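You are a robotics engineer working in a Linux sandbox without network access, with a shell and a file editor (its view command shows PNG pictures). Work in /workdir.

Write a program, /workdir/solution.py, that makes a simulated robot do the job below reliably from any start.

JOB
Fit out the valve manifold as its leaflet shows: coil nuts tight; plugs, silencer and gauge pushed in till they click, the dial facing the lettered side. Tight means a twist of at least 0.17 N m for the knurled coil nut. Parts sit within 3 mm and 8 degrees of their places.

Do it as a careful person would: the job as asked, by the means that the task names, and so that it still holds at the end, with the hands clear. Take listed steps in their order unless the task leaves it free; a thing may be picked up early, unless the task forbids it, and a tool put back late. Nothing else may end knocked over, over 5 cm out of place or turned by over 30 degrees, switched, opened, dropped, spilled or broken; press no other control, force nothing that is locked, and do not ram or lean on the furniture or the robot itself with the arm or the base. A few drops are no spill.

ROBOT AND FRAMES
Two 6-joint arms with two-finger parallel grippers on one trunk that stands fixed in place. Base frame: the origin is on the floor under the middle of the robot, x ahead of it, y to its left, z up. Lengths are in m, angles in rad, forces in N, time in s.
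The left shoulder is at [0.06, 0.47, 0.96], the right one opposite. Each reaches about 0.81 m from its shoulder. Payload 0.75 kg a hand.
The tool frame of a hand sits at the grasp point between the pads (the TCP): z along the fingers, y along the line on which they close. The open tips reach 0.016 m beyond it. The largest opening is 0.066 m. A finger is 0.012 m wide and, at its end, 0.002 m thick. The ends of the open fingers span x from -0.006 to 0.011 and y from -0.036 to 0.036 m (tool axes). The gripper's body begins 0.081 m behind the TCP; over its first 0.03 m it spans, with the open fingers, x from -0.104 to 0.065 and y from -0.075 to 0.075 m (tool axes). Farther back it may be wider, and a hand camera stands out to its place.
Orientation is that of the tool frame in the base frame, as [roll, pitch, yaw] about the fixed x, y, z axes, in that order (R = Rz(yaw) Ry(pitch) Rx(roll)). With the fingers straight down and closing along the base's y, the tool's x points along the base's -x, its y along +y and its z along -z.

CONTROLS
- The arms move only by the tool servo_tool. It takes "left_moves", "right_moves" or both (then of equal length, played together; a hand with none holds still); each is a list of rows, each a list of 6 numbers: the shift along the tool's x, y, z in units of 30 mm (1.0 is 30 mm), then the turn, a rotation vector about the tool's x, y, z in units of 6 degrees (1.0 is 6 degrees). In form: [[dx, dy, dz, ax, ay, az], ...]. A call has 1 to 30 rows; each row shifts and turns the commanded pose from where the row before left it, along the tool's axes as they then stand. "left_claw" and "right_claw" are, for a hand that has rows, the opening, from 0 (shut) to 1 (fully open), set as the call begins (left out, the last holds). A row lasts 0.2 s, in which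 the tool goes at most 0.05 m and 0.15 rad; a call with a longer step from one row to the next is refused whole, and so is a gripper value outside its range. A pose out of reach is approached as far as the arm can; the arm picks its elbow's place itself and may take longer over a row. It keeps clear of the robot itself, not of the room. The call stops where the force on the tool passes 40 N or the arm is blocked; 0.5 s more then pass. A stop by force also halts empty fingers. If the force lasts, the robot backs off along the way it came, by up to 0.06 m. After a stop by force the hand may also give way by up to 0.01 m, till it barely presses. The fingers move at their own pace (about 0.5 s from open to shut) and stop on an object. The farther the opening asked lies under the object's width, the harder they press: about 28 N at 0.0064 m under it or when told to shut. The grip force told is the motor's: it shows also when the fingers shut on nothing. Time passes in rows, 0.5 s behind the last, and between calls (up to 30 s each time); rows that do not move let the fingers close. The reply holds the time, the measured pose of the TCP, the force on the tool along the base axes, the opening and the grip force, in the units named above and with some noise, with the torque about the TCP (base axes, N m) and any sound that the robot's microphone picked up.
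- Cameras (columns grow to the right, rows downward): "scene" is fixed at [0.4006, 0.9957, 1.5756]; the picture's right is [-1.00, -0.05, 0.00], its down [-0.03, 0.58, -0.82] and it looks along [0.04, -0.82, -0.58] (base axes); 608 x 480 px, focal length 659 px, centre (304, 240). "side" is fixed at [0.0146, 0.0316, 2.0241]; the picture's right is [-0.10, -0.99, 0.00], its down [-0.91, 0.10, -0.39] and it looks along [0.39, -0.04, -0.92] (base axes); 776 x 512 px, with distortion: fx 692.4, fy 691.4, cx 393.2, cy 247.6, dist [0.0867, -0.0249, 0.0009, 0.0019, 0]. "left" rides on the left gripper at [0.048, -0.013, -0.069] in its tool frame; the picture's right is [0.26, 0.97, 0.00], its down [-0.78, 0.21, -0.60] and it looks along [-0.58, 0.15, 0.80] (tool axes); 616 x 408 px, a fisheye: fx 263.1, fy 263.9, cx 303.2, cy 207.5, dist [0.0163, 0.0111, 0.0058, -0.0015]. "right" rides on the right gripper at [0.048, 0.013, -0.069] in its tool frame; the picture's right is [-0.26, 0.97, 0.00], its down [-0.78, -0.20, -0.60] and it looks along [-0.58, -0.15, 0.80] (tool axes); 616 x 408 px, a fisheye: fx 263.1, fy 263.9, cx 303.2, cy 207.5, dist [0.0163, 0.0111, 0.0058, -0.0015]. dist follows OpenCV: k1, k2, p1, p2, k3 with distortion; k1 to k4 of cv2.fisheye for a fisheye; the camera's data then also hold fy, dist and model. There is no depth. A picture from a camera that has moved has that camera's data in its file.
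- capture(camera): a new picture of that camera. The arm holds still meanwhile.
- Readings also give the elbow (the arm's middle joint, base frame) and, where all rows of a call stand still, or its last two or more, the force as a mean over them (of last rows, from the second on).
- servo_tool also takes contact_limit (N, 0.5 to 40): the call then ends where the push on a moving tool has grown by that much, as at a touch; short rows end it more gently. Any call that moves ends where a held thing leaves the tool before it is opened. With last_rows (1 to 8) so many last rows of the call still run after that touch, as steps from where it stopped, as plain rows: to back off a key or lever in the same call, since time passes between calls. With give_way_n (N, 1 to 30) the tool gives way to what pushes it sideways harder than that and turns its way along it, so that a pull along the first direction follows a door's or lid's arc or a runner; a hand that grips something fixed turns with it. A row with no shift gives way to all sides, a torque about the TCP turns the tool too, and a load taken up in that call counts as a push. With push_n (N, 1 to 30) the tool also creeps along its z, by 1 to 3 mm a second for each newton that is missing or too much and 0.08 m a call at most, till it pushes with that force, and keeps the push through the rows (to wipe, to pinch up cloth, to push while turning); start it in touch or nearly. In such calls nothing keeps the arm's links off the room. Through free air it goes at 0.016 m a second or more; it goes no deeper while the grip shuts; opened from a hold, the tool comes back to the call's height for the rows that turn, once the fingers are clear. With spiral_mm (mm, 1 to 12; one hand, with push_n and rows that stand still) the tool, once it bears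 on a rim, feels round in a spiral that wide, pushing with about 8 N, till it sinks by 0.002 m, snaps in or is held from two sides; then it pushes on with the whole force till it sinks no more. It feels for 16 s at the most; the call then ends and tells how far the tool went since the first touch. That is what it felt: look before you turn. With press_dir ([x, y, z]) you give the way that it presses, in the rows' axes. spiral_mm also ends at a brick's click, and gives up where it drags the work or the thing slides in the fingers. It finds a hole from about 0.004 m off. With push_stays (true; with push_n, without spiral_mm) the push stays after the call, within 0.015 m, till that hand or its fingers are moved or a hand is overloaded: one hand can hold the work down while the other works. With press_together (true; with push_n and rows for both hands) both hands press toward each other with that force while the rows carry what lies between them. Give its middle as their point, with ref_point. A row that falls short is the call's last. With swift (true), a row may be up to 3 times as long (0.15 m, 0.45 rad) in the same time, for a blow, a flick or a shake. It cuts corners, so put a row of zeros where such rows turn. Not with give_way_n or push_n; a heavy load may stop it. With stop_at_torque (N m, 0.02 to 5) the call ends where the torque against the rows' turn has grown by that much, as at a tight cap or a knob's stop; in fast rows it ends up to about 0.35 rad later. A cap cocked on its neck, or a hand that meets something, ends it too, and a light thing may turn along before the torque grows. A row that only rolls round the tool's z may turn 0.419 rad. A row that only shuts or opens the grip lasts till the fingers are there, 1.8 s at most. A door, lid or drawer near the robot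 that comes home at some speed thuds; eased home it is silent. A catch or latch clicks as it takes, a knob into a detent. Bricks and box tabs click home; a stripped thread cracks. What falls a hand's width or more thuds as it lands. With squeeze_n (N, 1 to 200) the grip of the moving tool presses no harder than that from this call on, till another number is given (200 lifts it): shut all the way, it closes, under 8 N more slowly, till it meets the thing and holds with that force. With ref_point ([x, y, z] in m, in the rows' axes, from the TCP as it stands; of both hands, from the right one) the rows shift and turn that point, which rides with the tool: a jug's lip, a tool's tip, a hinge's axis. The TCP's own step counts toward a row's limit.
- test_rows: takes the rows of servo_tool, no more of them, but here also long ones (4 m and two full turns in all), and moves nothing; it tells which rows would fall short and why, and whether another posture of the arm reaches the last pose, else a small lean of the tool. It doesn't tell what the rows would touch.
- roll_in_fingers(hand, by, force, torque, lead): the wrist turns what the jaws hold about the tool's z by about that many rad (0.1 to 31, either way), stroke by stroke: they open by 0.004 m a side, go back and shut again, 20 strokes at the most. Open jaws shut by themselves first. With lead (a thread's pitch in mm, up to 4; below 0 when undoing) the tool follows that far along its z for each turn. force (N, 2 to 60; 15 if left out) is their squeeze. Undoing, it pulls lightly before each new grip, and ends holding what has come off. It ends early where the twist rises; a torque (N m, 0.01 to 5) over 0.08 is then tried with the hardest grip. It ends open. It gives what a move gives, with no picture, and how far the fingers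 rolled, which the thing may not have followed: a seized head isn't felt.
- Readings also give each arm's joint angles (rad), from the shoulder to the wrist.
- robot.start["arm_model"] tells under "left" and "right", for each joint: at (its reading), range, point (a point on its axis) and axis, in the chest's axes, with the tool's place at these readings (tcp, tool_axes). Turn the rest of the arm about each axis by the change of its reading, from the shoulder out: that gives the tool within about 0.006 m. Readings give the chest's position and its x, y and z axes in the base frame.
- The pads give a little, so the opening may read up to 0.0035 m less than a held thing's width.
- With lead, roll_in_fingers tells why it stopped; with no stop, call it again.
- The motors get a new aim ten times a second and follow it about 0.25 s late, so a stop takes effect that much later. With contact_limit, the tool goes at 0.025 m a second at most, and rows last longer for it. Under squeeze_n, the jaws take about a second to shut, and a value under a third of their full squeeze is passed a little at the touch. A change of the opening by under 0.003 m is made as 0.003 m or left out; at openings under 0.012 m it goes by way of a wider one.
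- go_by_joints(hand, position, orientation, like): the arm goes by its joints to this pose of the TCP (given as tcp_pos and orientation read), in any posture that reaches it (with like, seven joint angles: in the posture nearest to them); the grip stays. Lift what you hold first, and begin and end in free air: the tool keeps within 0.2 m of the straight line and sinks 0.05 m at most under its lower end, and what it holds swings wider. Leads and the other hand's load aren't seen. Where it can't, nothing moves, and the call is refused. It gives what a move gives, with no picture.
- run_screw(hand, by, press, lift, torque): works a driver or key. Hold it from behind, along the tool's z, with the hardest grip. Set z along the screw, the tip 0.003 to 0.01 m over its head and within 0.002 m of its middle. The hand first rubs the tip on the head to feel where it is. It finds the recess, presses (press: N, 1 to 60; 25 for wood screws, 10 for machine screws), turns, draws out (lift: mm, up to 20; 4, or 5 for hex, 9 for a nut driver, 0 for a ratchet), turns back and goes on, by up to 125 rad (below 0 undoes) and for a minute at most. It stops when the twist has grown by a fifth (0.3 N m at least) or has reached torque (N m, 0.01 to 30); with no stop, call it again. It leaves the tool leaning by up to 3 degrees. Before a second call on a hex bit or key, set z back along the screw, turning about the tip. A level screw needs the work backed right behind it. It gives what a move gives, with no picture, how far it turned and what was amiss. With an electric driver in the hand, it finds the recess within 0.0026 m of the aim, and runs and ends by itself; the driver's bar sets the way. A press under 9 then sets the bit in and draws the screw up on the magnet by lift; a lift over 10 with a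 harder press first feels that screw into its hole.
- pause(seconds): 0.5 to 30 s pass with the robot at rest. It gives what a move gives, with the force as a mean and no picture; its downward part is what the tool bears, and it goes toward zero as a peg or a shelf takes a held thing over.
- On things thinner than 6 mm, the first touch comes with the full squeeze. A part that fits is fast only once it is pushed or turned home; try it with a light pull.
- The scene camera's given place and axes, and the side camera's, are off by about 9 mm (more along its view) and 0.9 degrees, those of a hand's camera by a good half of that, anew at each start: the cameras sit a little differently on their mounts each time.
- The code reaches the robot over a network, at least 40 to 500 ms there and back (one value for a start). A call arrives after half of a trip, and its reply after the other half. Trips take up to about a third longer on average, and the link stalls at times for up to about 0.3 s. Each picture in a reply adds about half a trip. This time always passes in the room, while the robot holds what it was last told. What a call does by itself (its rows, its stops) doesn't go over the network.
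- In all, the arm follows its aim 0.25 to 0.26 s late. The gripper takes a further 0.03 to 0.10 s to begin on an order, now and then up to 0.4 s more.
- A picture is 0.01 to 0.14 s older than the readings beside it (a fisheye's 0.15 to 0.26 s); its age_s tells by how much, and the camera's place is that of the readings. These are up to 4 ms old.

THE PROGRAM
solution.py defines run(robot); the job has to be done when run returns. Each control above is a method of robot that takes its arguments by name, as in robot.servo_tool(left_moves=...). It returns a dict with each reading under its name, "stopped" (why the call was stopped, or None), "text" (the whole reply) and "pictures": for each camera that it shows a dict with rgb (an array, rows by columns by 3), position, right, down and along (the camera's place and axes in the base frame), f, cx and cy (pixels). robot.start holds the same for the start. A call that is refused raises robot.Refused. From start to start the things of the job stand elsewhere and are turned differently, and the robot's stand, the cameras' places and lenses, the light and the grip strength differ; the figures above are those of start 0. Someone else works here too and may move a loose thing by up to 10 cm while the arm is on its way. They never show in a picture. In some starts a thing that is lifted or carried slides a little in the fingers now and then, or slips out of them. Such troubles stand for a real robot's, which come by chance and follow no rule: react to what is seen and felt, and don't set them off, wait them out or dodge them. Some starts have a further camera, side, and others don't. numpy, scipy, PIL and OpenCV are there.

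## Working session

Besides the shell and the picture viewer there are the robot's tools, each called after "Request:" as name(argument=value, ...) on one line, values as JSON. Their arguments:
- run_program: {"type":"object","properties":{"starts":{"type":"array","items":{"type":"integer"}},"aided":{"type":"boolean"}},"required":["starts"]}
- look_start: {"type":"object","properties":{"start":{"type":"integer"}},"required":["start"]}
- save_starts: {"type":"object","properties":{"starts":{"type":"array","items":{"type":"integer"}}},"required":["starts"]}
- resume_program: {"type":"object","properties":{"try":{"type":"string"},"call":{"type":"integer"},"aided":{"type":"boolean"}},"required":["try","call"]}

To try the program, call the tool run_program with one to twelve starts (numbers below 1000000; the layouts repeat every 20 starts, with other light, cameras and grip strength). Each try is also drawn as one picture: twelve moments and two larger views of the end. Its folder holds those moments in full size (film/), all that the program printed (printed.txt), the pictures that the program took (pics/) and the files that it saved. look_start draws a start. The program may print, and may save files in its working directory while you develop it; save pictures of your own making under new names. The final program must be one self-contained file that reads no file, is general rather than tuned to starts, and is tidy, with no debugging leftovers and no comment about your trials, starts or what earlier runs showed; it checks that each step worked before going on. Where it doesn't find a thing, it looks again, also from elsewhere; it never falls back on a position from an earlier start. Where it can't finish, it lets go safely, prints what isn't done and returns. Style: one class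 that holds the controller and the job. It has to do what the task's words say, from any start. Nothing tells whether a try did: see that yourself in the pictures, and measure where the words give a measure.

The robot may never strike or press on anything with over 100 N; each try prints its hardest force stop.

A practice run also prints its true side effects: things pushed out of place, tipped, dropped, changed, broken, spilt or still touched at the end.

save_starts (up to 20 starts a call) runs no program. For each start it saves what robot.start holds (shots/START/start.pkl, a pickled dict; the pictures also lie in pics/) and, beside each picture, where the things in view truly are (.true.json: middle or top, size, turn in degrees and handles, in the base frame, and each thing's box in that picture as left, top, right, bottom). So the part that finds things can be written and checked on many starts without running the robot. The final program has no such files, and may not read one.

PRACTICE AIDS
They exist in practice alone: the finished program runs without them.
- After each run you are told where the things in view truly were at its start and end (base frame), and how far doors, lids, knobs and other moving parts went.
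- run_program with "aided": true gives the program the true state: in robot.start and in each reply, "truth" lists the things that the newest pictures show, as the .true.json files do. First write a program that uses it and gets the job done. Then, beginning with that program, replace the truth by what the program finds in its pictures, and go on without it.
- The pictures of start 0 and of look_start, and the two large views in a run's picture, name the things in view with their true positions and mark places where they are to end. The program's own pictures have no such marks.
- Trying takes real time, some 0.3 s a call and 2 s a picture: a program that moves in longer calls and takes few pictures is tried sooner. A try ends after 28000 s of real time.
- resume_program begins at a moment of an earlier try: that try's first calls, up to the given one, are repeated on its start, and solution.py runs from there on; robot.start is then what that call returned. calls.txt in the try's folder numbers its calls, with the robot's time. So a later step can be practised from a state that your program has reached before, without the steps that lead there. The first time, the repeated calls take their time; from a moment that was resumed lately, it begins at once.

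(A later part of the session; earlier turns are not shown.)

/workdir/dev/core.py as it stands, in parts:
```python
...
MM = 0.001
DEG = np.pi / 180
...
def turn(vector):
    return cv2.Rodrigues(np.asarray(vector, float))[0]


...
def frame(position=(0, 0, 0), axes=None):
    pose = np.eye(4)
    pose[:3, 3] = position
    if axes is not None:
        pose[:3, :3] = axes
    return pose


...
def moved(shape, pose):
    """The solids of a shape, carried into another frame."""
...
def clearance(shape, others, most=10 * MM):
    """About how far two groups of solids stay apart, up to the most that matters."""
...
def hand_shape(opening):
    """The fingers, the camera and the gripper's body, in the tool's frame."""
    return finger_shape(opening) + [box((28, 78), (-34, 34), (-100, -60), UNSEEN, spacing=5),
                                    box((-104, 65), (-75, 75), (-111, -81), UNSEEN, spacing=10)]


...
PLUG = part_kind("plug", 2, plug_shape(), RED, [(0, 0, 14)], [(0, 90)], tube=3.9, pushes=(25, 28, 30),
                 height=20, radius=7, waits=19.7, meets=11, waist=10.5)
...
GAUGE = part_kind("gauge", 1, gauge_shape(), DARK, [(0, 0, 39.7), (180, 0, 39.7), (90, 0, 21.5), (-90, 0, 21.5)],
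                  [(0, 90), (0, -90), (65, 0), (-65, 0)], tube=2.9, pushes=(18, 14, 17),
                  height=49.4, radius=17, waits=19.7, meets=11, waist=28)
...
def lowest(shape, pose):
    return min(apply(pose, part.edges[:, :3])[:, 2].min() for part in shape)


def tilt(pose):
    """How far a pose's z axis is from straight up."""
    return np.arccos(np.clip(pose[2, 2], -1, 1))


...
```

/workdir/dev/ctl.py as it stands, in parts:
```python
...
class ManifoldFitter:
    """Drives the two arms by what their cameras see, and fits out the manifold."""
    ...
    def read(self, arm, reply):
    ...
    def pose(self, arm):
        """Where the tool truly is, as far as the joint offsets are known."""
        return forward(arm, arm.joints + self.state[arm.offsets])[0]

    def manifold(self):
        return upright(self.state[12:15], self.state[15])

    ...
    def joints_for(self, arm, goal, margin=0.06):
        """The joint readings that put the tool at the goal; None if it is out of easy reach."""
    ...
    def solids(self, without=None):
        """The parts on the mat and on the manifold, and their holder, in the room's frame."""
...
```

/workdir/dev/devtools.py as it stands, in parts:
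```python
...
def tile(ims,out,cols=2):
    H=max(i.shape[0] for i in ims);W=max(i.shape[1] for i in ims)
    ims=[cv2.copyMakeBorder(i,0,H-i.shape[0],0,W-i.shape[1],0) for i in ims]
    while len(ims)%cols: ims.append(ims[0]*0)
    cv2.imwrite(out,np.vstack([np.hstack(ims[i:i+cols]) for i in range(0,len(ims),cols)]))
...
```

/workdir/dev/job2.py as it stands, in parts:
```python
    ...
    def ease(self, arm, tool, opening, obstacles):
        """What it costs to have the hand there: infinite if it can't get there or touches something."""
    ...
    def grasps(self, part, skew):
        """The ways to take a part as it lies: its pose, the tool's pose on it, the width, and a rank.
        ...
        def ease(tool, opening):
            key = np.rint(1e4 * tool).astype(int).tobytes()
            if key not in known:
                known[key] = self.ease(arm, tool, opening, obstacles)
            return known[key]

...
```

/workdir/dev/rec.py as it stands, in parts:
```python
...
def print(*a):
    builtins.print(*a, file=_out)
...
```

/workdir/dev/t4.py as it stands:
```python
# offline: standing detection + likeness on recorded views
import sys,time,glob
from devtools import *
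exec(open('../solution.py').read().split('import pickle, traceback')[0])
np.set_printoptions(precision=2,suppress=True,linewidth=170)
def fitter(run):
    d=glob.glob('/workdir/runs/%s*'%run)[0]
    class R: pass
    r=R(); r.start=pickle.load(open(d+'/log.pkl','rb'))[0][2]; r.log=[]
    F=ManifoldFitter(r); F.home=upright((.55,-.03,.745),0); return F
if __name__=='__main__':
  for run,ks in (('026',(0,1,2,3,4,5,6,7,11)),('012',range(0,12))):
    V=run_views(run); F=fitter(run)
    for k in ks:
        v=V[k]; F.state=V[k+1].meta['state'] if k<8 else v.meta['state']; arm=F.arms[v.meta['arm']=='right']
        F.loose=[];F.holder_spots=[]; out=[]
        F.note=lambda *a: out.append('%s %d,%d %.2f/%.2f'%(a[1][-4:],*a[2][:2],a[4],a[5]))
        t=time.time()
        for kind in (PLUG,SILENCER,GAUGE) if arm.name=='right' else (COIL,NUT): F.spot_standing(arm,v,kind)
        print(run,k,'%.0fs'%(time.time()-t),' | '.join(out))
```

```bash
cd /workdir/runs; sed -n '596,676p' 038_start62/dbg.txt | grep -v "^absorb" | cut -c1-215
```

```text
fit073 manifold sup 0.9  494 [426.17 -62.29 743.77] [ 0.06  0.22 -0.26]
   line [ 0.8  -1.66 54.  ]
 #327[772] r servo 9  p [395.2 -44.7 838.6] F [2 2 5] w 12.4 g 33 Tz 0.02 
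   at [-0.51  0.92 22.31]
fit074 held plug sup 0.73 0.93 57 [395.57 -43.55 819.07] [-0.07  0.52 59.7 ]
   held change [-0.61  0.17  0.71  0.11  0.37  0.  ]
fit075 manifold sup 0.87  438 [426.1  -62.2  743.75] [ 0.09  0.17 -0.3 ]
   line [-0.79  0.57 22.89]
 #329[774] r servo 3  p [396.5 -44.9 836.6] F [ 9 13 -2] w 12.4 g 33 Tz 0.02 
   at [ 0.65  0.35 20.97]
 #330[776] r servo 5  p [396.4 -45.4 825. ] F [ 2  2 13] w 12.4 g 33 Tz -0.03 
   at [ 0.56 -0.17  9.37]
 #331[783] r servo 10 push_n=25.00 spiral_mm=3.50 p [395.7 -45.  815.1] F [4 5 6] w 12.0 g 32 Tz 0.02 stopped in row 10 (right hand): it sank and bears again, or is held from two sides; the co the right tool went si
 #332[784] r servo 2 claw=0.42 p [395.9 -44.9 815.3] F [0 0 0] w 28.0 g 0 Tz 0.00 
 #333[786] r servo 5  p [396.5 -43.8 863.4] F [ 0  0 -5] w 28.0 g 0 Tz 0.03 
fit076 manifold sup 0.82  477 [426.4  -62.09 743.09] [-0.04  0.06 -0.23]
fit077 seated plug sup 1.0 0.95 53 [396.32 -43.59 794.25] [-0.54  0.22  0.05]
SEATED plug in port A [-0.2   0.35 -1.2  -0.51  0.16  0.28]
CHECKPOINT pluginportA call 334 clock 5727
plan True 1.85 [ 0.   -0.    0.02  0.    3.14  0.  ] [ 0.52 -0.29  0.76]
 #335[795] r servo 17 claw=0.42 p [ 517.1 -293.9  815.1] F [1 1 4] w 28.0 g 0 Tz 0.03 
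fit078 plug sup 0.98 0.96 82 [ 516.74 -292.2   764.47] [-0.18 -0.03 30.47]
 #337[798] r servo 8  p [ 516.5 -289.7  789.8] F [3 0 4] w 28.0 g 0 Tz 0.01 
fit079 plug sup 0.98 0.98 87 [ 516.47 -292.21  764.73] [-0.09  0.07 30.65]
   pick miss [-1.32  2.14 -2.98  0.07 -0.33  0.14]
   pick miss [-1.32  2.14 -2.98  0.07 -0.33  0.14]
 #339[801] r servo 4 claw=0.00 p [ 516.4 -290.9  788.2] F [-2 -2  5] w 13.2 g 33 Tz 0.01 
 #340[803] r servo 5  p [ 515.6 -290.5  831. ] F [ 1 -1 -7] w 13.2 g 33 Tz 0.04 
 #341[807] r servo 15  p [397.5 -84.9 871.2] F [2 1 4] w 13.2 g 33 Tz 0.00 
fit080 held plug sup 0.86 0.94 55 [397.53 -85.43 847.26] [ 0.19 -0.51 60.  ]
   held change [ 0.16 -0.21 -0.46  0.04 -0.44  0.  ]
fit081 manifold sup 0.87  448 [426.18 -62.01 743.4 ] [-0.05  0.17 -0.35]
   line [ 1.32  0.35 51.46]
 #343[811] r servo 9  p [394.5 -84.6 845.2] F [2 2 5] w 13.2 g 33 Tz 0.01 
   at [-1.8   0.42 25.42]
fit082 held plug sup 0.86 0.96 53 [394.08 -85.96 822.22] [ 0.63 -0.83 59.74]
   held change [-0.67 -0.03  0.96  0.05 -1.21  0.  ]
fit083 manifold sup 0.88  370 [426.29 -61.88 743.9 ] [ 0.13  0.06 -0.28]
   line [-2.14 -0.11 26.03]
 #345[814] r servo 3  p [397.2 -83.7 837.9] F [-7 -6  2] w 13.2 g 33 Tz -0.04 
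   at [ 0.43  0.41 18.73]
 #346[815] r servo 4  p [396.  -84.1 825.9] F [2 2 5] w 13.2 g 33 Tz -0.03 
   at [-0.74  0.11  6.79]
 #347[833] r servo 10 push_n=25.00 spiral_mm=3.50 p [397.  -84.6 819.4] F [-5 -2 13] w 12.8 g 33 Tz -0.09  the right tool went since the first touch: [0.0006, -0.0004, -0.0006]
 #348[835] r servo 3  p [396.8 -84.9 819.7] F [-7  1 -4] w 12.8 g 33 Tz 0.10 
 #349[838] r servo 10 push_n=28.00 p [398.3 -83.6 817.7] F [-14 -11  32] w 12.8 g 33 Tz 0.00  heard: snap
 #350[839] r servo 3  p [397.3 -84.1 818. ] F [-6  0 -5] w 12.8 g 34 Tz -0.01 
   felt [ 0.43  0.25 -1.15]
 #351[840] r servo 2 claw=0.44 p [401.1 -91.8 818.1] F [-4 -4  1] w 28.8 g 0 Tz 0.01 
 #352[842] r servo 5  p [400.  -94.  857.2] F [-1  0 -5] w 28.8 g 0 Tz -0.01  heard: pop
fit084 manifold sup 0.82  379 [426.52 -61.98 743.79] [-0.07  0.26 -0.29]
fit085 seated plug sup 0.58 0.93 55 [398.46 -78.75 813.39] [ 18.12 -10.36   0.77]
SEATED plug in port B [  1.7    6.96  17.14  18.21 -10.56   1.08]
 #354[848] r servo 10 claw=1.00 p [ 379.1 -114.5  896.7] F [ 7 10 -2] w 65.6 g 0 Tz 0.05 
fit086 manifold sup 0.9  574 [427.5  -62.18 744.39] [-0.79 -0.21 -0.36]
fit087 seated plug sup 0.0 0.0 112 [394.46 -88.18 802.22] [-13.91  13.89  -0.41]
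SEATED plug in port B [ -1.65  -2.26   5.08 -13.24  14.02   0.13]
 #356[852] r servo 9 claw=1.00 p [349.6 -73.3 913.9] F [ -5 -11   0] w 65.6 g 0 Tz 0.03 
fit088 manifold sup 0.86  713 [426.25 -62.89 744.26] [-0.19 -0.73 -0.01]
fit089 seated plug sup 0.0 0.0 112 [393.21 -83.75 800.69] [ 0.62 17.99 -0.02]
SEATED plug in port B [-2.38  2.79  4.45  0.79 18.71  0.06]
 #358[857] r servo 10 claw=1.00 p [ 336.6 -154.   933.6] F [ 8  9 -1] w 65.6 g 0 Tz 0.00 
 #360[866] r servo 7 claw=1.00 p [ 397.4 -110.2  862.5] F [ 0 -1  3] w 65.6 g 0 Tz -0.08 
fit090 plug sup 0.94 0.95 125 [ 393.16 -104.92  788.74] [ 24.65  88.87 -23.91]
spot plug [ 393.16 -104.92  788.74] 91.33 0.94 0.95 125
fitting the plug in port B: the plug lies where the hand can't take it
 #362[875] r servo 2 claw=1.00 p [ 397.  -110.8  860.5] F [-4 -3  2] w 65.6 g 0 Tz -0.06 
 #363[876] r servo 5  p [ 397.8 -110.3  904.1] F [ 1  1 -6] w 65.6 g 0 Tz -0.05 
 #364[879] r servo 7 claw=1.00 p [ 331.4 -170.6  935.5] F [6 8 0] w 65.6 g 0 Tz 0.02 
 #366[888] r servo 8 claw=1.00 p [ 397.  -109.1  864.9] F [1 1 4] w 65.6 g 0 Tz -0.02 
fit091 plug sup 0.91 0.96 123 [ 393.12 -105.12  789.11] [ 24.54  87.68 -24.37]
spot plug [ 393.12 -105.12  789.11] 90.13 0.91 0.96 123
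fitting the plug in port B: the plug lies where the hand can't take it
```

```bash
cd /workdir/runs; sed -n '684,707p' 038_start58/dbg.txt | grep -v "^absorb" | cut -c1-200; echo; sed -n '700,790p' 038_start55/dbg.txt | grep -v "^absorb\|manifold sup" | cut -c1-180 | head -64
```

```text
CHECKPOINT silencerinportR call 362 clock 5726
plan True 7.12 [-0.    0.    0.04 -0.    2.97  0.  ] [ 0.59 -0.21  0.76]
 #363[795] r servo 13 claw=0.81 p [ 589.6 -207.5  844.9] F [1 1 3] w 53.5 g 0 Tz 0.00 
fit095 gauge sup 0.92 0.96 118 [ 594.15 -206.82  765.3 ] [-0.01 -0.09  0.56]
 #365[798] r servo 10  p [ 593.  -206.7  807.4] F [3 1 4] w 53.5 g 0 Tz -0.05 
fit096 gauge sup 1.0 0.98 118 [ 593.83 -206.77  765.57] [-0.01 -0.17  0.51]
   pick miss [-1.68  0.1  -2.14  0.5   0.01  0.12]
   pick miss [-1.68  0.1  -2.14  0.5   0.01  0.12]
 #367[800] r servo 4 claw=0.00 p [ 592.7 -207.1  806.4] F [-5 -1  5] w 38.6 g 33 Tz 0.02 
 #368[803] r servo 5  p [ 592.2 -206.5  851.1] F [-8 -5 -2] w 0.0 g 24 Tz 0.00 stopped in row 5 (right hand): the held thing left the tool; the commanded pose is now the
fitting the gauge in port P: the gauge slipped out of the fingers
 #369[804] r servo 2 claw=0.24 p [ 592.  -206.   851.2] F [-4 -2 -1] w 16.0 g 0 Tz 0.02 
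 #370[806] r servo 5  p [ 593.3 -206.5  900.8] F [-1  0 -5] w 16.0 g 0 Tz 0.02 
 #371[808] r servo 8 claw=1.00 p [ 509.6 -247.   936.5] F [11  6 -1] w 65.8 g 0 Tz -0.02 
spot gauge [ 604.43 -231.14  764.57] 0.12 0.34 0.41 80
spot gauge [ 458.   -133.64  764.82] 0.0 0.0 0 0
spot gauge [ 452.32 -157.44  764.94] 0.05 0.52 0.55 33
spot gauge [ 655.21 -264.98  765.18] 0.02 0.3 0.55 82
spot gauge [ 500.6  -365.03  764.91] 0.01 0.1 0.32 54
spot gauge [ 690.22 -402.69  764.99] 0.04 0.02 0.07 86
 #373[818] r servo 6 claw=1.00 p [ 587.5 -243.5  867.1] F [-9 -4  1] w 65.8 g 0 Tz 0.01 
fit097 gauge sup 0.93 0.94 176 [ 604.27 -198.99  775.32] [ 49.97  79.06 -50.38]
spot gauge [ 604.27 -198.99  775.32] 89.53 0.93 0.94 176
fitting the gauge in port P: the gauge lies where the hand can't take it

   line [ 1.92  0.65 52.85]
 #375[897] r servo 9  p [ 394.8 -123.5  843.1] F [2 1 4] w 15.5 g 31 Tz 0.03 
   at [-1.41  0.4  23.72]
fit097 held silencer sup 0.95 0.98 107 [ 393.92 -123.82  819.74] [-0.18  0.83 30.29]
   held change [-0.32 -0.02  0.05  0.04  0.82  0.01]
   line [-1.72 -0.01 23.58]
 #377[900] r servo 3  p [ 395.9 -124.   838.2] F [3 3 4] w 15.5 g 31 Tz -0.03 
   at [-0.33 -0.32 18.67]
 #378[901] r servo 4  p [ 396.2 -123.7  830.3] F [ 1  1 13] w 15.5 g 31 Tz 0.02 
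   at [-0.02  0.01 10.75]
 #379[905] r servo 10 push_n=22.00 spiral_mm=3.50 p [ 396.5 -123.6  819.5] F [-3 -1  2] w 15.5 g 31 Tz -0.02 stopped in row 10 (right hand): it sank and bears again, or is held fro
 #380[907] r servo 2 claw=0.48 p [ 396.5 -123.4  819.6] F [0 2 0] w 31.5 g 0 Tz 0.00 
 #381[908] r servo 5  p [ 397.3 -122.7  866. ] F [-3 -2 -5] w 31.5 g 0 Tz 0.05 
fit100 seated silencer sup 0.89 0.97 127 [ 395.54 -123.7   795.82] [-0.22  0.37  0.65]
SEATED silencer in port R [-0.02  0.22  0.08 -0.08  0.49  0.13]
CHECKPOINT silencerinportR call 382 clock 5959
 #383[913] r servo 10 claw=1.00 p [ 464.1 -292.8  936.5] F [11  5  1] w 65.4 g 0 Tz 0.00 
spot gauge [ 408.38 -177.75  763.44] 0.04 0.34 0.65 43
spot gauge [ 445.29 -178.94  763.32] 0.03 0.32 0.73 78
spot gauge [ 588.91 -210.97  762.49] 0.35 0.57 0.9 129
spot gauge [ 627.17 -349.27  763.73] 0.04 0.02 0.31 58
spot gauge [ 739.27 -267.65  764.08] 0.04 0.49 0.51 87
spot gauge [ 573.24 -341.19  763.22] 0.03 0.05 0.16 80
 #385[923] r servo 9 claw=1.00 p [ 367.5 -122.6  930.5] F [-7 -9 -2] w 65.4 g 0 Tz -0.04 
spot gauge [ 425.72 -158.59  763.42] 0.12 0.41 0.69 68
spot gauge [ 381.72 -155.06  763.45] 0.11 0.51 0.69 66
spot gauge [ 381.7  -155.05  763.49] 0.09 0.51 0.69 66
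spot gauge [ 394.47 -155.07  763.37] 0.27 0.39 0.68 68
spot gauge [630.12 111.71 763.76] 0.02 0.3 0.47 89
spot gauge [750.55 100.25 765.25] 0.14 0.32 0.45 88
 #387[936] r servo 7 claw=1.00 p [ 439.7 -157.8  853. ] F [2 3 4] w 65.4 g 0 Tz 0.03 
fit101 gauge sup 0.63 0.7 41 [ 423.53 -155.42  752.02] [-49.67  50.39 -78.87]
spot gauge [ 423.53 -155.42  752.02] 64.43 0.63 0.7 41
fit102 gauge sup 0.0  0 [ 394.35 -152.51  754.07] [ 0. 90. -0.]
spot gauge [ 394.35 -152.51  754.07] 90.0 0.0 0 0
 #389[946] r servo 7 claw=1.00 p [ 392.3 -155.6  851.5] F [ 0 -2  2] w 65.4 g 0 Tz -0.01 
fit103 gauge sup 0.54 0.67 102 [ 415.07 -154.94  753.05] [-48.09 -50.59  79.56]
spot gauge [ 415.07 -154.94  753.05] 63.49 0.54 0.67 102
fit104 gauge sup 0.75 0.77 42 [ 468.84 -154.67  752.2 ] [ 51.44 -47.89 -80.14]
spot gauge [ 468.84 -154.67  752.2 ] 63.82 0.75 0.77 42
fitting the gauge in port P: the gauge lies where the hand can't take it
 #391[961] r servo 2 claw=1.00 p [ 391.7 -156.   849.1] F [-1 -1  1] w 65.4 g 0 Tz -0.02 
 #392[963] r servo 5  p [ 389.9 -157.2  893.8] F [-2  0 -7] w 65.4 g 0 Tz 0.00 
 #393[965] r servo 5 claw=1.00 p [ 399.1 -209.5  935.3] F [10  7  0] w 65.4 g 0 Tz -0.02 
spot gauge [ 386.07 -169.41  763.19] 0.16 0.41 0.75 70
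spot gauge [ 431.69 -169.56  763.41] 0.02 0.33 0.7 70
spot gauge [667.07 124.35 765.35] 0.05 0.22 0.45 90
spot gauge [ 361.6  -105.59  763.53] 0.06 0.09 0.27 76
spot gauge [385.08 -30.68 763.47] 0.0 0.18 0.21 38
spot gauge [360.97 -36.15 763.38] 0.05 0.1 0.28 82
 #395[972] r servo 6 claw=1.00 p [ 463.5 -289.9  930.4] F [-7 -2  0] w 65.4 g 0 Tz 0.02 
spot gauge [ 408.26 -177.86  763.43] 0.03 0.29 0.65 45
spot gauge [ 444.19 -179.09  763.61] 0.03 0.27 0.72 78
spot gauge [ 588.05 -211.29  763.05] 0.37 0.59 0.9 129
spot gauge [ 559.41 -332.7   763.1 ] 0.16 0.11 0.28 79
spot gauge [ 739.35 -267.98  764.14] 0.02 0.5 0.48 87
spot gauge [ 451.43 -373.87  763.41] 0.02 0.18 0.45 55
 #397[986] r servo 9 claw=1.00 p [ 420.8 -154.7  856.8] F [4 2 4] w 65.4 g 0 Tz 0.03 
fit105 gauge sup 0.45 0.91 22 [ 462.4  -128.04  755.24] [ 35.26 -85.72  26.44]
spot gauge [ 462.4  -128.04  755.24] 91.59 0.45 0.91 22
fit106 gauge sup 0.46 0.58 58 [ 419.47 -156.54  752.89] [ 49.51 -49.81 -79.31]
spot gauge [ 419.47 -156.54  752.89] 63.91 0.46 0.58 58
 #399[997] r servo 7 claw=1.00 p [ 454.  -158.5  852.7] F [3 3 5] w 65.4 g 0 Tz 0.01 
fit107 gauge sup 0.45 0.65 47 [ 427.54 -155.77  751.52] [-48.95  51.57 -78.9 ]
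```

```bash
cd /workdir/dev; python3 - <<'E'
import cv2
from devtools import tile
R='/workdir/runs/'
ims=[cv2.imread(R+p) for p in ('038_start62/fit090.jpg','038_start58/fit097.jpg')]
tile([cv2.resize(i,None,fx=.62,fy=.62,interpolation=cv2.INTER_AREA) for i in ims],'/tmp/a.png',2)
E
cat > t13.py <<'E'
from t4 import *
import base64
def restore(run,ck):
    F0=fitter(run); return ManifoldFitter.restore(F0.robot, base64.b64encode(open(glob.glob('/workdir/runs/%s*'%run)[0]+'/ck_%s.pkl'%ck,'rb').read()))
if __name__=='__main__':
  for run,ck,kind,p,r in (('038_start58','silencerinportR',GAUGE,[604.27,-198.99,775.32],[49.97,79.06,-50.38]),('038_start62','pluginportA',PLUG,[393.16,-104.92,788.74],[24.65,88.87,-23.91])):
    F=restore(run,ck); arm=F.arms[1]
    F.loose=[q for q in F.loose if q.kind is not kind]
    part=Record(kind=kind,pose=frame(np.array(p)*MM,turn(np.array(r)*DEG)),seat=None,disturbed=True)
    print(part.pose, lowest(kind.shape,part.pose), F.state[12:], np.array(F.holder_spots))
    obst=F.solids(part)+moved(F.body,F.manifold())
    for w in F.grasps(part,0):
        tool=w.pose@w.grasp; hand=moved(hand_shape(w.width+.006),tool)
        if F.joints_for(arm,tool) is not None: print(w.rank,round(180-tilt(tool)/DEG),tool[:3,2],'gap %.1f'%(1e3*clearance(hand,obst)),'%.1f'%F.ease(arm,tool,w.width+.006,obst))
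E
python3 t13.py
```

```text
[[ 0.    0.9   0.43  0.6 ]
 [-0.01  0.43 -0.9  -0.2 ]
 [-1.    0.    0.01  0.78]
 [ 0.    0.    0.    1.  ]] 0.7649998122803727 [ 0.43 -0.06  0.75  0.01] [[ 0.52 -0.29  0.76]
 [ 0.52 -0.21  0.76]
 [ 0.59 -0.29  0.76]
 [ 0.59 -0.21  0.76]]
[[-0.02  0.51  0.86  0.39]
 [ 0.01  0.86 -0.51 -0.1 ]
 [-1.    0.   -0.02  0.79]
 [ 0.    0.    0.    1.  ]] 0.7804337333927956 [ 0.43 -0.06  0.74 -0.  ] [[ 0.52 -0.29  0.76]
 [ 0.52 -0.21  0.76]
 [ 0.59 -0.29  0.76]
 [ 0.59 -0.21  0.76]]
0 49 [ 0.64 -0.39 -0.66] gap -3.2 inf
0 39 [ 0.54 -0.32 -0.78] gap -3.1 inf
0 29 [ 0.41 -0.25 -0.88] gap -2.5 inf
0 19 [ 0.27 -0.16 -0.95] gap -2.3 inf
0 9 [ 0.13 -0.08 -0.99] gap -2.5 inf
0 1 [-0.02  0.01 -1.  ] gap -2.5 inf
0 11 [-0.17  0.1  -0.98] gap -2.7 inf
0 21 [-0.31  0.19 -0.93] gap -4.6 inf
0 31 [-0.45  0.27 -0.85] gap -8.1 inf
0 41 [-0.57  0.34 -0.75] gap -11.2 inf
0 51 [-0.67  0.4  -0.62] gap -12.7 inf
0 51 [-0.67  0.4  -0.62] gap -13.4 inf
0 41 [-0.57  0.34 -0.75] gap -12.0 inf
0 31 [-0.45  0.27 -0.85] gap -9.1 inf
0 21 [-0.31  0.19 -0.93] gap -5.7 inf
0 11 [-0.17  0.1  -0.98] gap -4.3 inf
0 1 [-0.02  0.01 -1.  ] gap -3.5 inf
0 9 [ 0.13 -0.08 -0.99] gap -3.1 inf
0 19 [ 0.27 -0.16 -0.95] gap -3.7 inf
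0 29 [ 0.41 -0.25 -0.88] gap -2.6 inf
0 39 [ 0.54 -0.32 -0.78] gap -2.6 inf
0 49 [ 0.64 -0.39 -0.66] gap -2.9 inf
```

View /tmp/a.png

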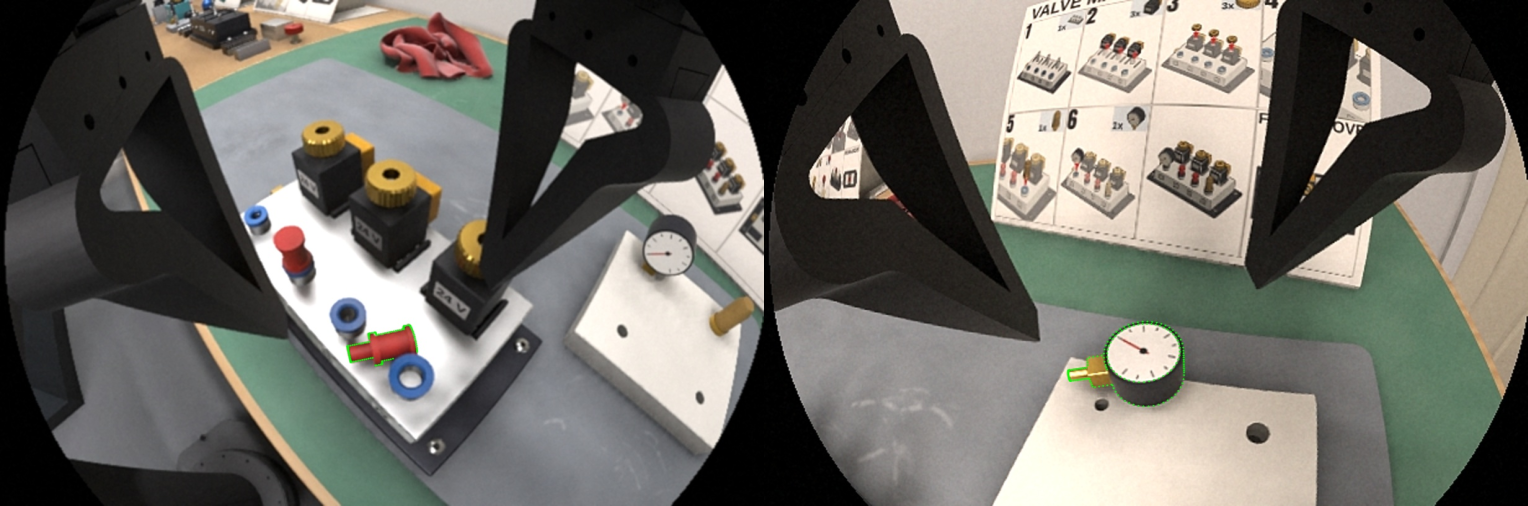

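```bash
cd /workdir/runs; sed -n '186,215p' 038_start62/dbg.txt | grep -v "^absorb\|manifold sup" | cut -c1-170; python3 - <<'E'
import glob,re,numpy as np
np.set_printoptions(precision=1,suppress=True,linewidth=200)
for d in sorted(glob.glob('038*')):
    L=open(d+'/dbg.txt').read().split('\n'); out=[]; prev=None; big=[]
    for l in L:
        m=re.match(r' #(\d+)\[(\d+)\] r servo (\d+) (.*?)p \[([^\]]*)\]',l)
        if m:
            p=np.array(m[5].split(),float)
            if 'push_n' in m[4]: pressed=pressed+'s' if 'spiral' in m[4] and 'stopped' in l else pressed+'P'
            if 'claw' in m[4] and pressed: out.append('%s %s'%(pressed,p-prev)); pressed=''
            prev=p
        if l.startswith('CHECKPOINT a'): pressed=''
        if 'held change' in l:
            v=np.array(re.search(r'\[(.*)\]',l)[1].split(),float)
            if np.abs(v[:3]).max()>2.5 or np.abs(v[3:]).max()>3: big.append(v)
    print(d[-2:],*out,'|',*big)
E
```

```text
SEATED coil 1 [-0.01  0.04  0.36  0.41  0.16  0.03]
CHECKPOINT coil1 call 77 clock 4715
plan True 5.86 [-0.   -0.    0.03  0.    3.14  0.  ] [0.57 0.19 0.74]
 #78[187] l servo 14 claw=0.66 p [567.8 194.3 812.6] F [ 4 -2  4] w 45.2 g 0 Tz -0.02 
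fit020 coil sup 0.91 0.96 175 [568.07 194.12 745.06] [ 0.25  0.02 -8.53]
 #80[191] l servo 9  p [567.6 194.4 779.1] F [ 2 -1  4] w 45.2 g 0 Tz 0.00 
fit021 coil sup 0.85 0.97 170 [567.84 193.89 744.51] [ 0.19 -0.06 -8.36]
   pick miss [ 0.32  0.55 -2.04 -0.35  0.02 -0.12]
   pick miss [ 0.32  0.55 -2.04 -0.35  0.02 -0.12]
 #82[193] l servo 4 claw=0.00 p [567.6 194.6 778.4] F [-5  3  5] w 29.2 g 33 Tz -0.01 
 #83[196] l servo 5  p [568.4 194.2 823.7] F [-7  4 -1] w 0.0 g 25 Tz 0.00 stopped in row 5 (left hand): the held thing left the tool; the commanded pose is now the 
fitting the coil 2: the coil slipped out of the fingers
 #84[198] l servo 2 claw=0.24 p [568.6 194.6 823.7] F [ 6 -2  1] w 16.0 g 0 Tz -0.03 
 #85[199] l servo 5  p [568.3 194.4 871.3] F [-1  0 -7] w 16.0 g 0 Tz 0.08 
 #86[203] l servo 11 claw=1.00 p [488.8 238.8 937.8] F [13 -6  1] w 65.6 g 0 Tz 0.00 
 #88[211] l servo 11 claw=1.00 p [565.  199.5 839.8] F [ 4 -3  4] w 65.6 g 0 Tz -0.02 
fit022 coil sup 0.93 0.94 173 [561.89 197.08 781.23] [179.37 -11.99  -0.26]
spot coil [561.89 197.08 781.23] 179.71 0.93 0.94 173
plan True 4.31 [0.   0.   0.03 0.   3.14 0.  ] [0.56 0.2  0.75]
 #90[219] l servo 12 claw=0.66 p [561.9 195.7 816.1] F [ 4 -1  5] w 43.6 g 0 Tz 0.01 
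fit023 coil sup 0.93 0.96 175 [561.59 196.87 744.95] [-0.29 -0.04 -8.09]
 #92[223] l servo 10  p [561.1 196.9 780. ] F [ 3 -1  5] w 43.6 g 0 Tz 0.02 
fit024 coil sup 0.91 0.97 170 [561.5  196.79 744.52] [ 0.1  -0.02 -7.91]
   pick miss [ 0.36  0.07 -2.89  0.46 -0.31  0.94]
   pick miss [ 0.36  0.07 -2.89  0.46 -0.31  0.94]
 #94[226] l servo 4 claw=0.00 p [561.2 197.1 779.2] F [-12   6   4] w 29.2 g 33 Tz 0.05 
 #95[228] l servo 5  p [561.7 198.2 820. ] F [-2  1 -7] w 29.2 g 33 Tz 0.00 
 #96[231] l servo 11  p [429.4 109.5 885.6] F [ 14 -13  -2] w 29.2 g 32 Tz -0.03 
fit025 held coil sup 0.78 0.96 170 [430.09 109.76 850.7 ] [ 0.73 -0.17 -0.07]
   held change [ 0.32  0.12 -0.21  0.2   0.06 -0.18]
55 PP [-9.8  1.  -0.4] PP [-9.8  1.   0. ] s [0.  0.2 0.1] s [ 0.1  0.1 -0.9] |
56 s [0.  0.  0.1] s [-0.3  0.2  0. ] s [-0.7  1.   0.1] s [0. 0. 0.] |
57 PPPPP [-2.4 -5.6  0.1] PP [-4.7 -1.1 -0.3] s [ 0.1  0.8 -0.2] s [ 0.  -0.1  0.3] |
58 s [-0.2  0.7 -0.4] s [ 0.3  0.1 -0.7] s [0.2 0.5 0.1] |
59 PP [-11.2  -0.3  -2.3] PP [ -0.6 -11.7  -3.3] s [ 0.3 -0.2  0. ] s [-0.1 -0.1  0. ] | [-2.4 -0.2 -2.6  0.2  7.8 -0.1] [-0.8 -0.  -0.9  0.   3.2  0. ] [ 3.1  0.1 -0.3 -0.   0.1 -0. ]
60 s [ 0.  -0.1  0.1] sPP [0. 0. 0.] s [-0.4 -0.4  0.1] s [-0.1 -0.1  0. ] |
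61 s [-0.1  0.   0. ] s [-0.1 -0.1 -0.1] s [-0.2  0.4  0.2] s [ 0.1 -0.2  0.2] |
62 s [0.2 0.1 0.2] PP [ 3.8 -7.7  0.1] | [-0.4 -0.1 -6.2 -0.   1.  -0. ]
63 s [-0.1  0.2  0.3] s [ 0.  -0.1  0.1] s [-0.2  0.3  0. ] s [-0.4 -0.5  0.1] |
64 s [0.1 0.  0. ] PP [  0.8 -10.   -0.7] s [-0.2  0.5  0.1] s [ 0.1 -0.1  0.1] | [ 0.3  0.  -4.6 -0.  -0.4  0. ]
65 s [ 0.1  0.2 -0.1] s [ 0.  -0.1  0.1] s [-0.2  0.1  0.1] s [ 0.   0.3 -0.2] | [-0.5 -0.  -1.2 -0.   3.4 -0. ]
66 PP [-9.6 -3.4 -3.6] sPPs [-0.4  0.5  0.1] s [0.  0.4 0. ] s [-0.2  0.1  0. ] | [-2.6 -0.   1.3  0.   6.7  0.1]
```

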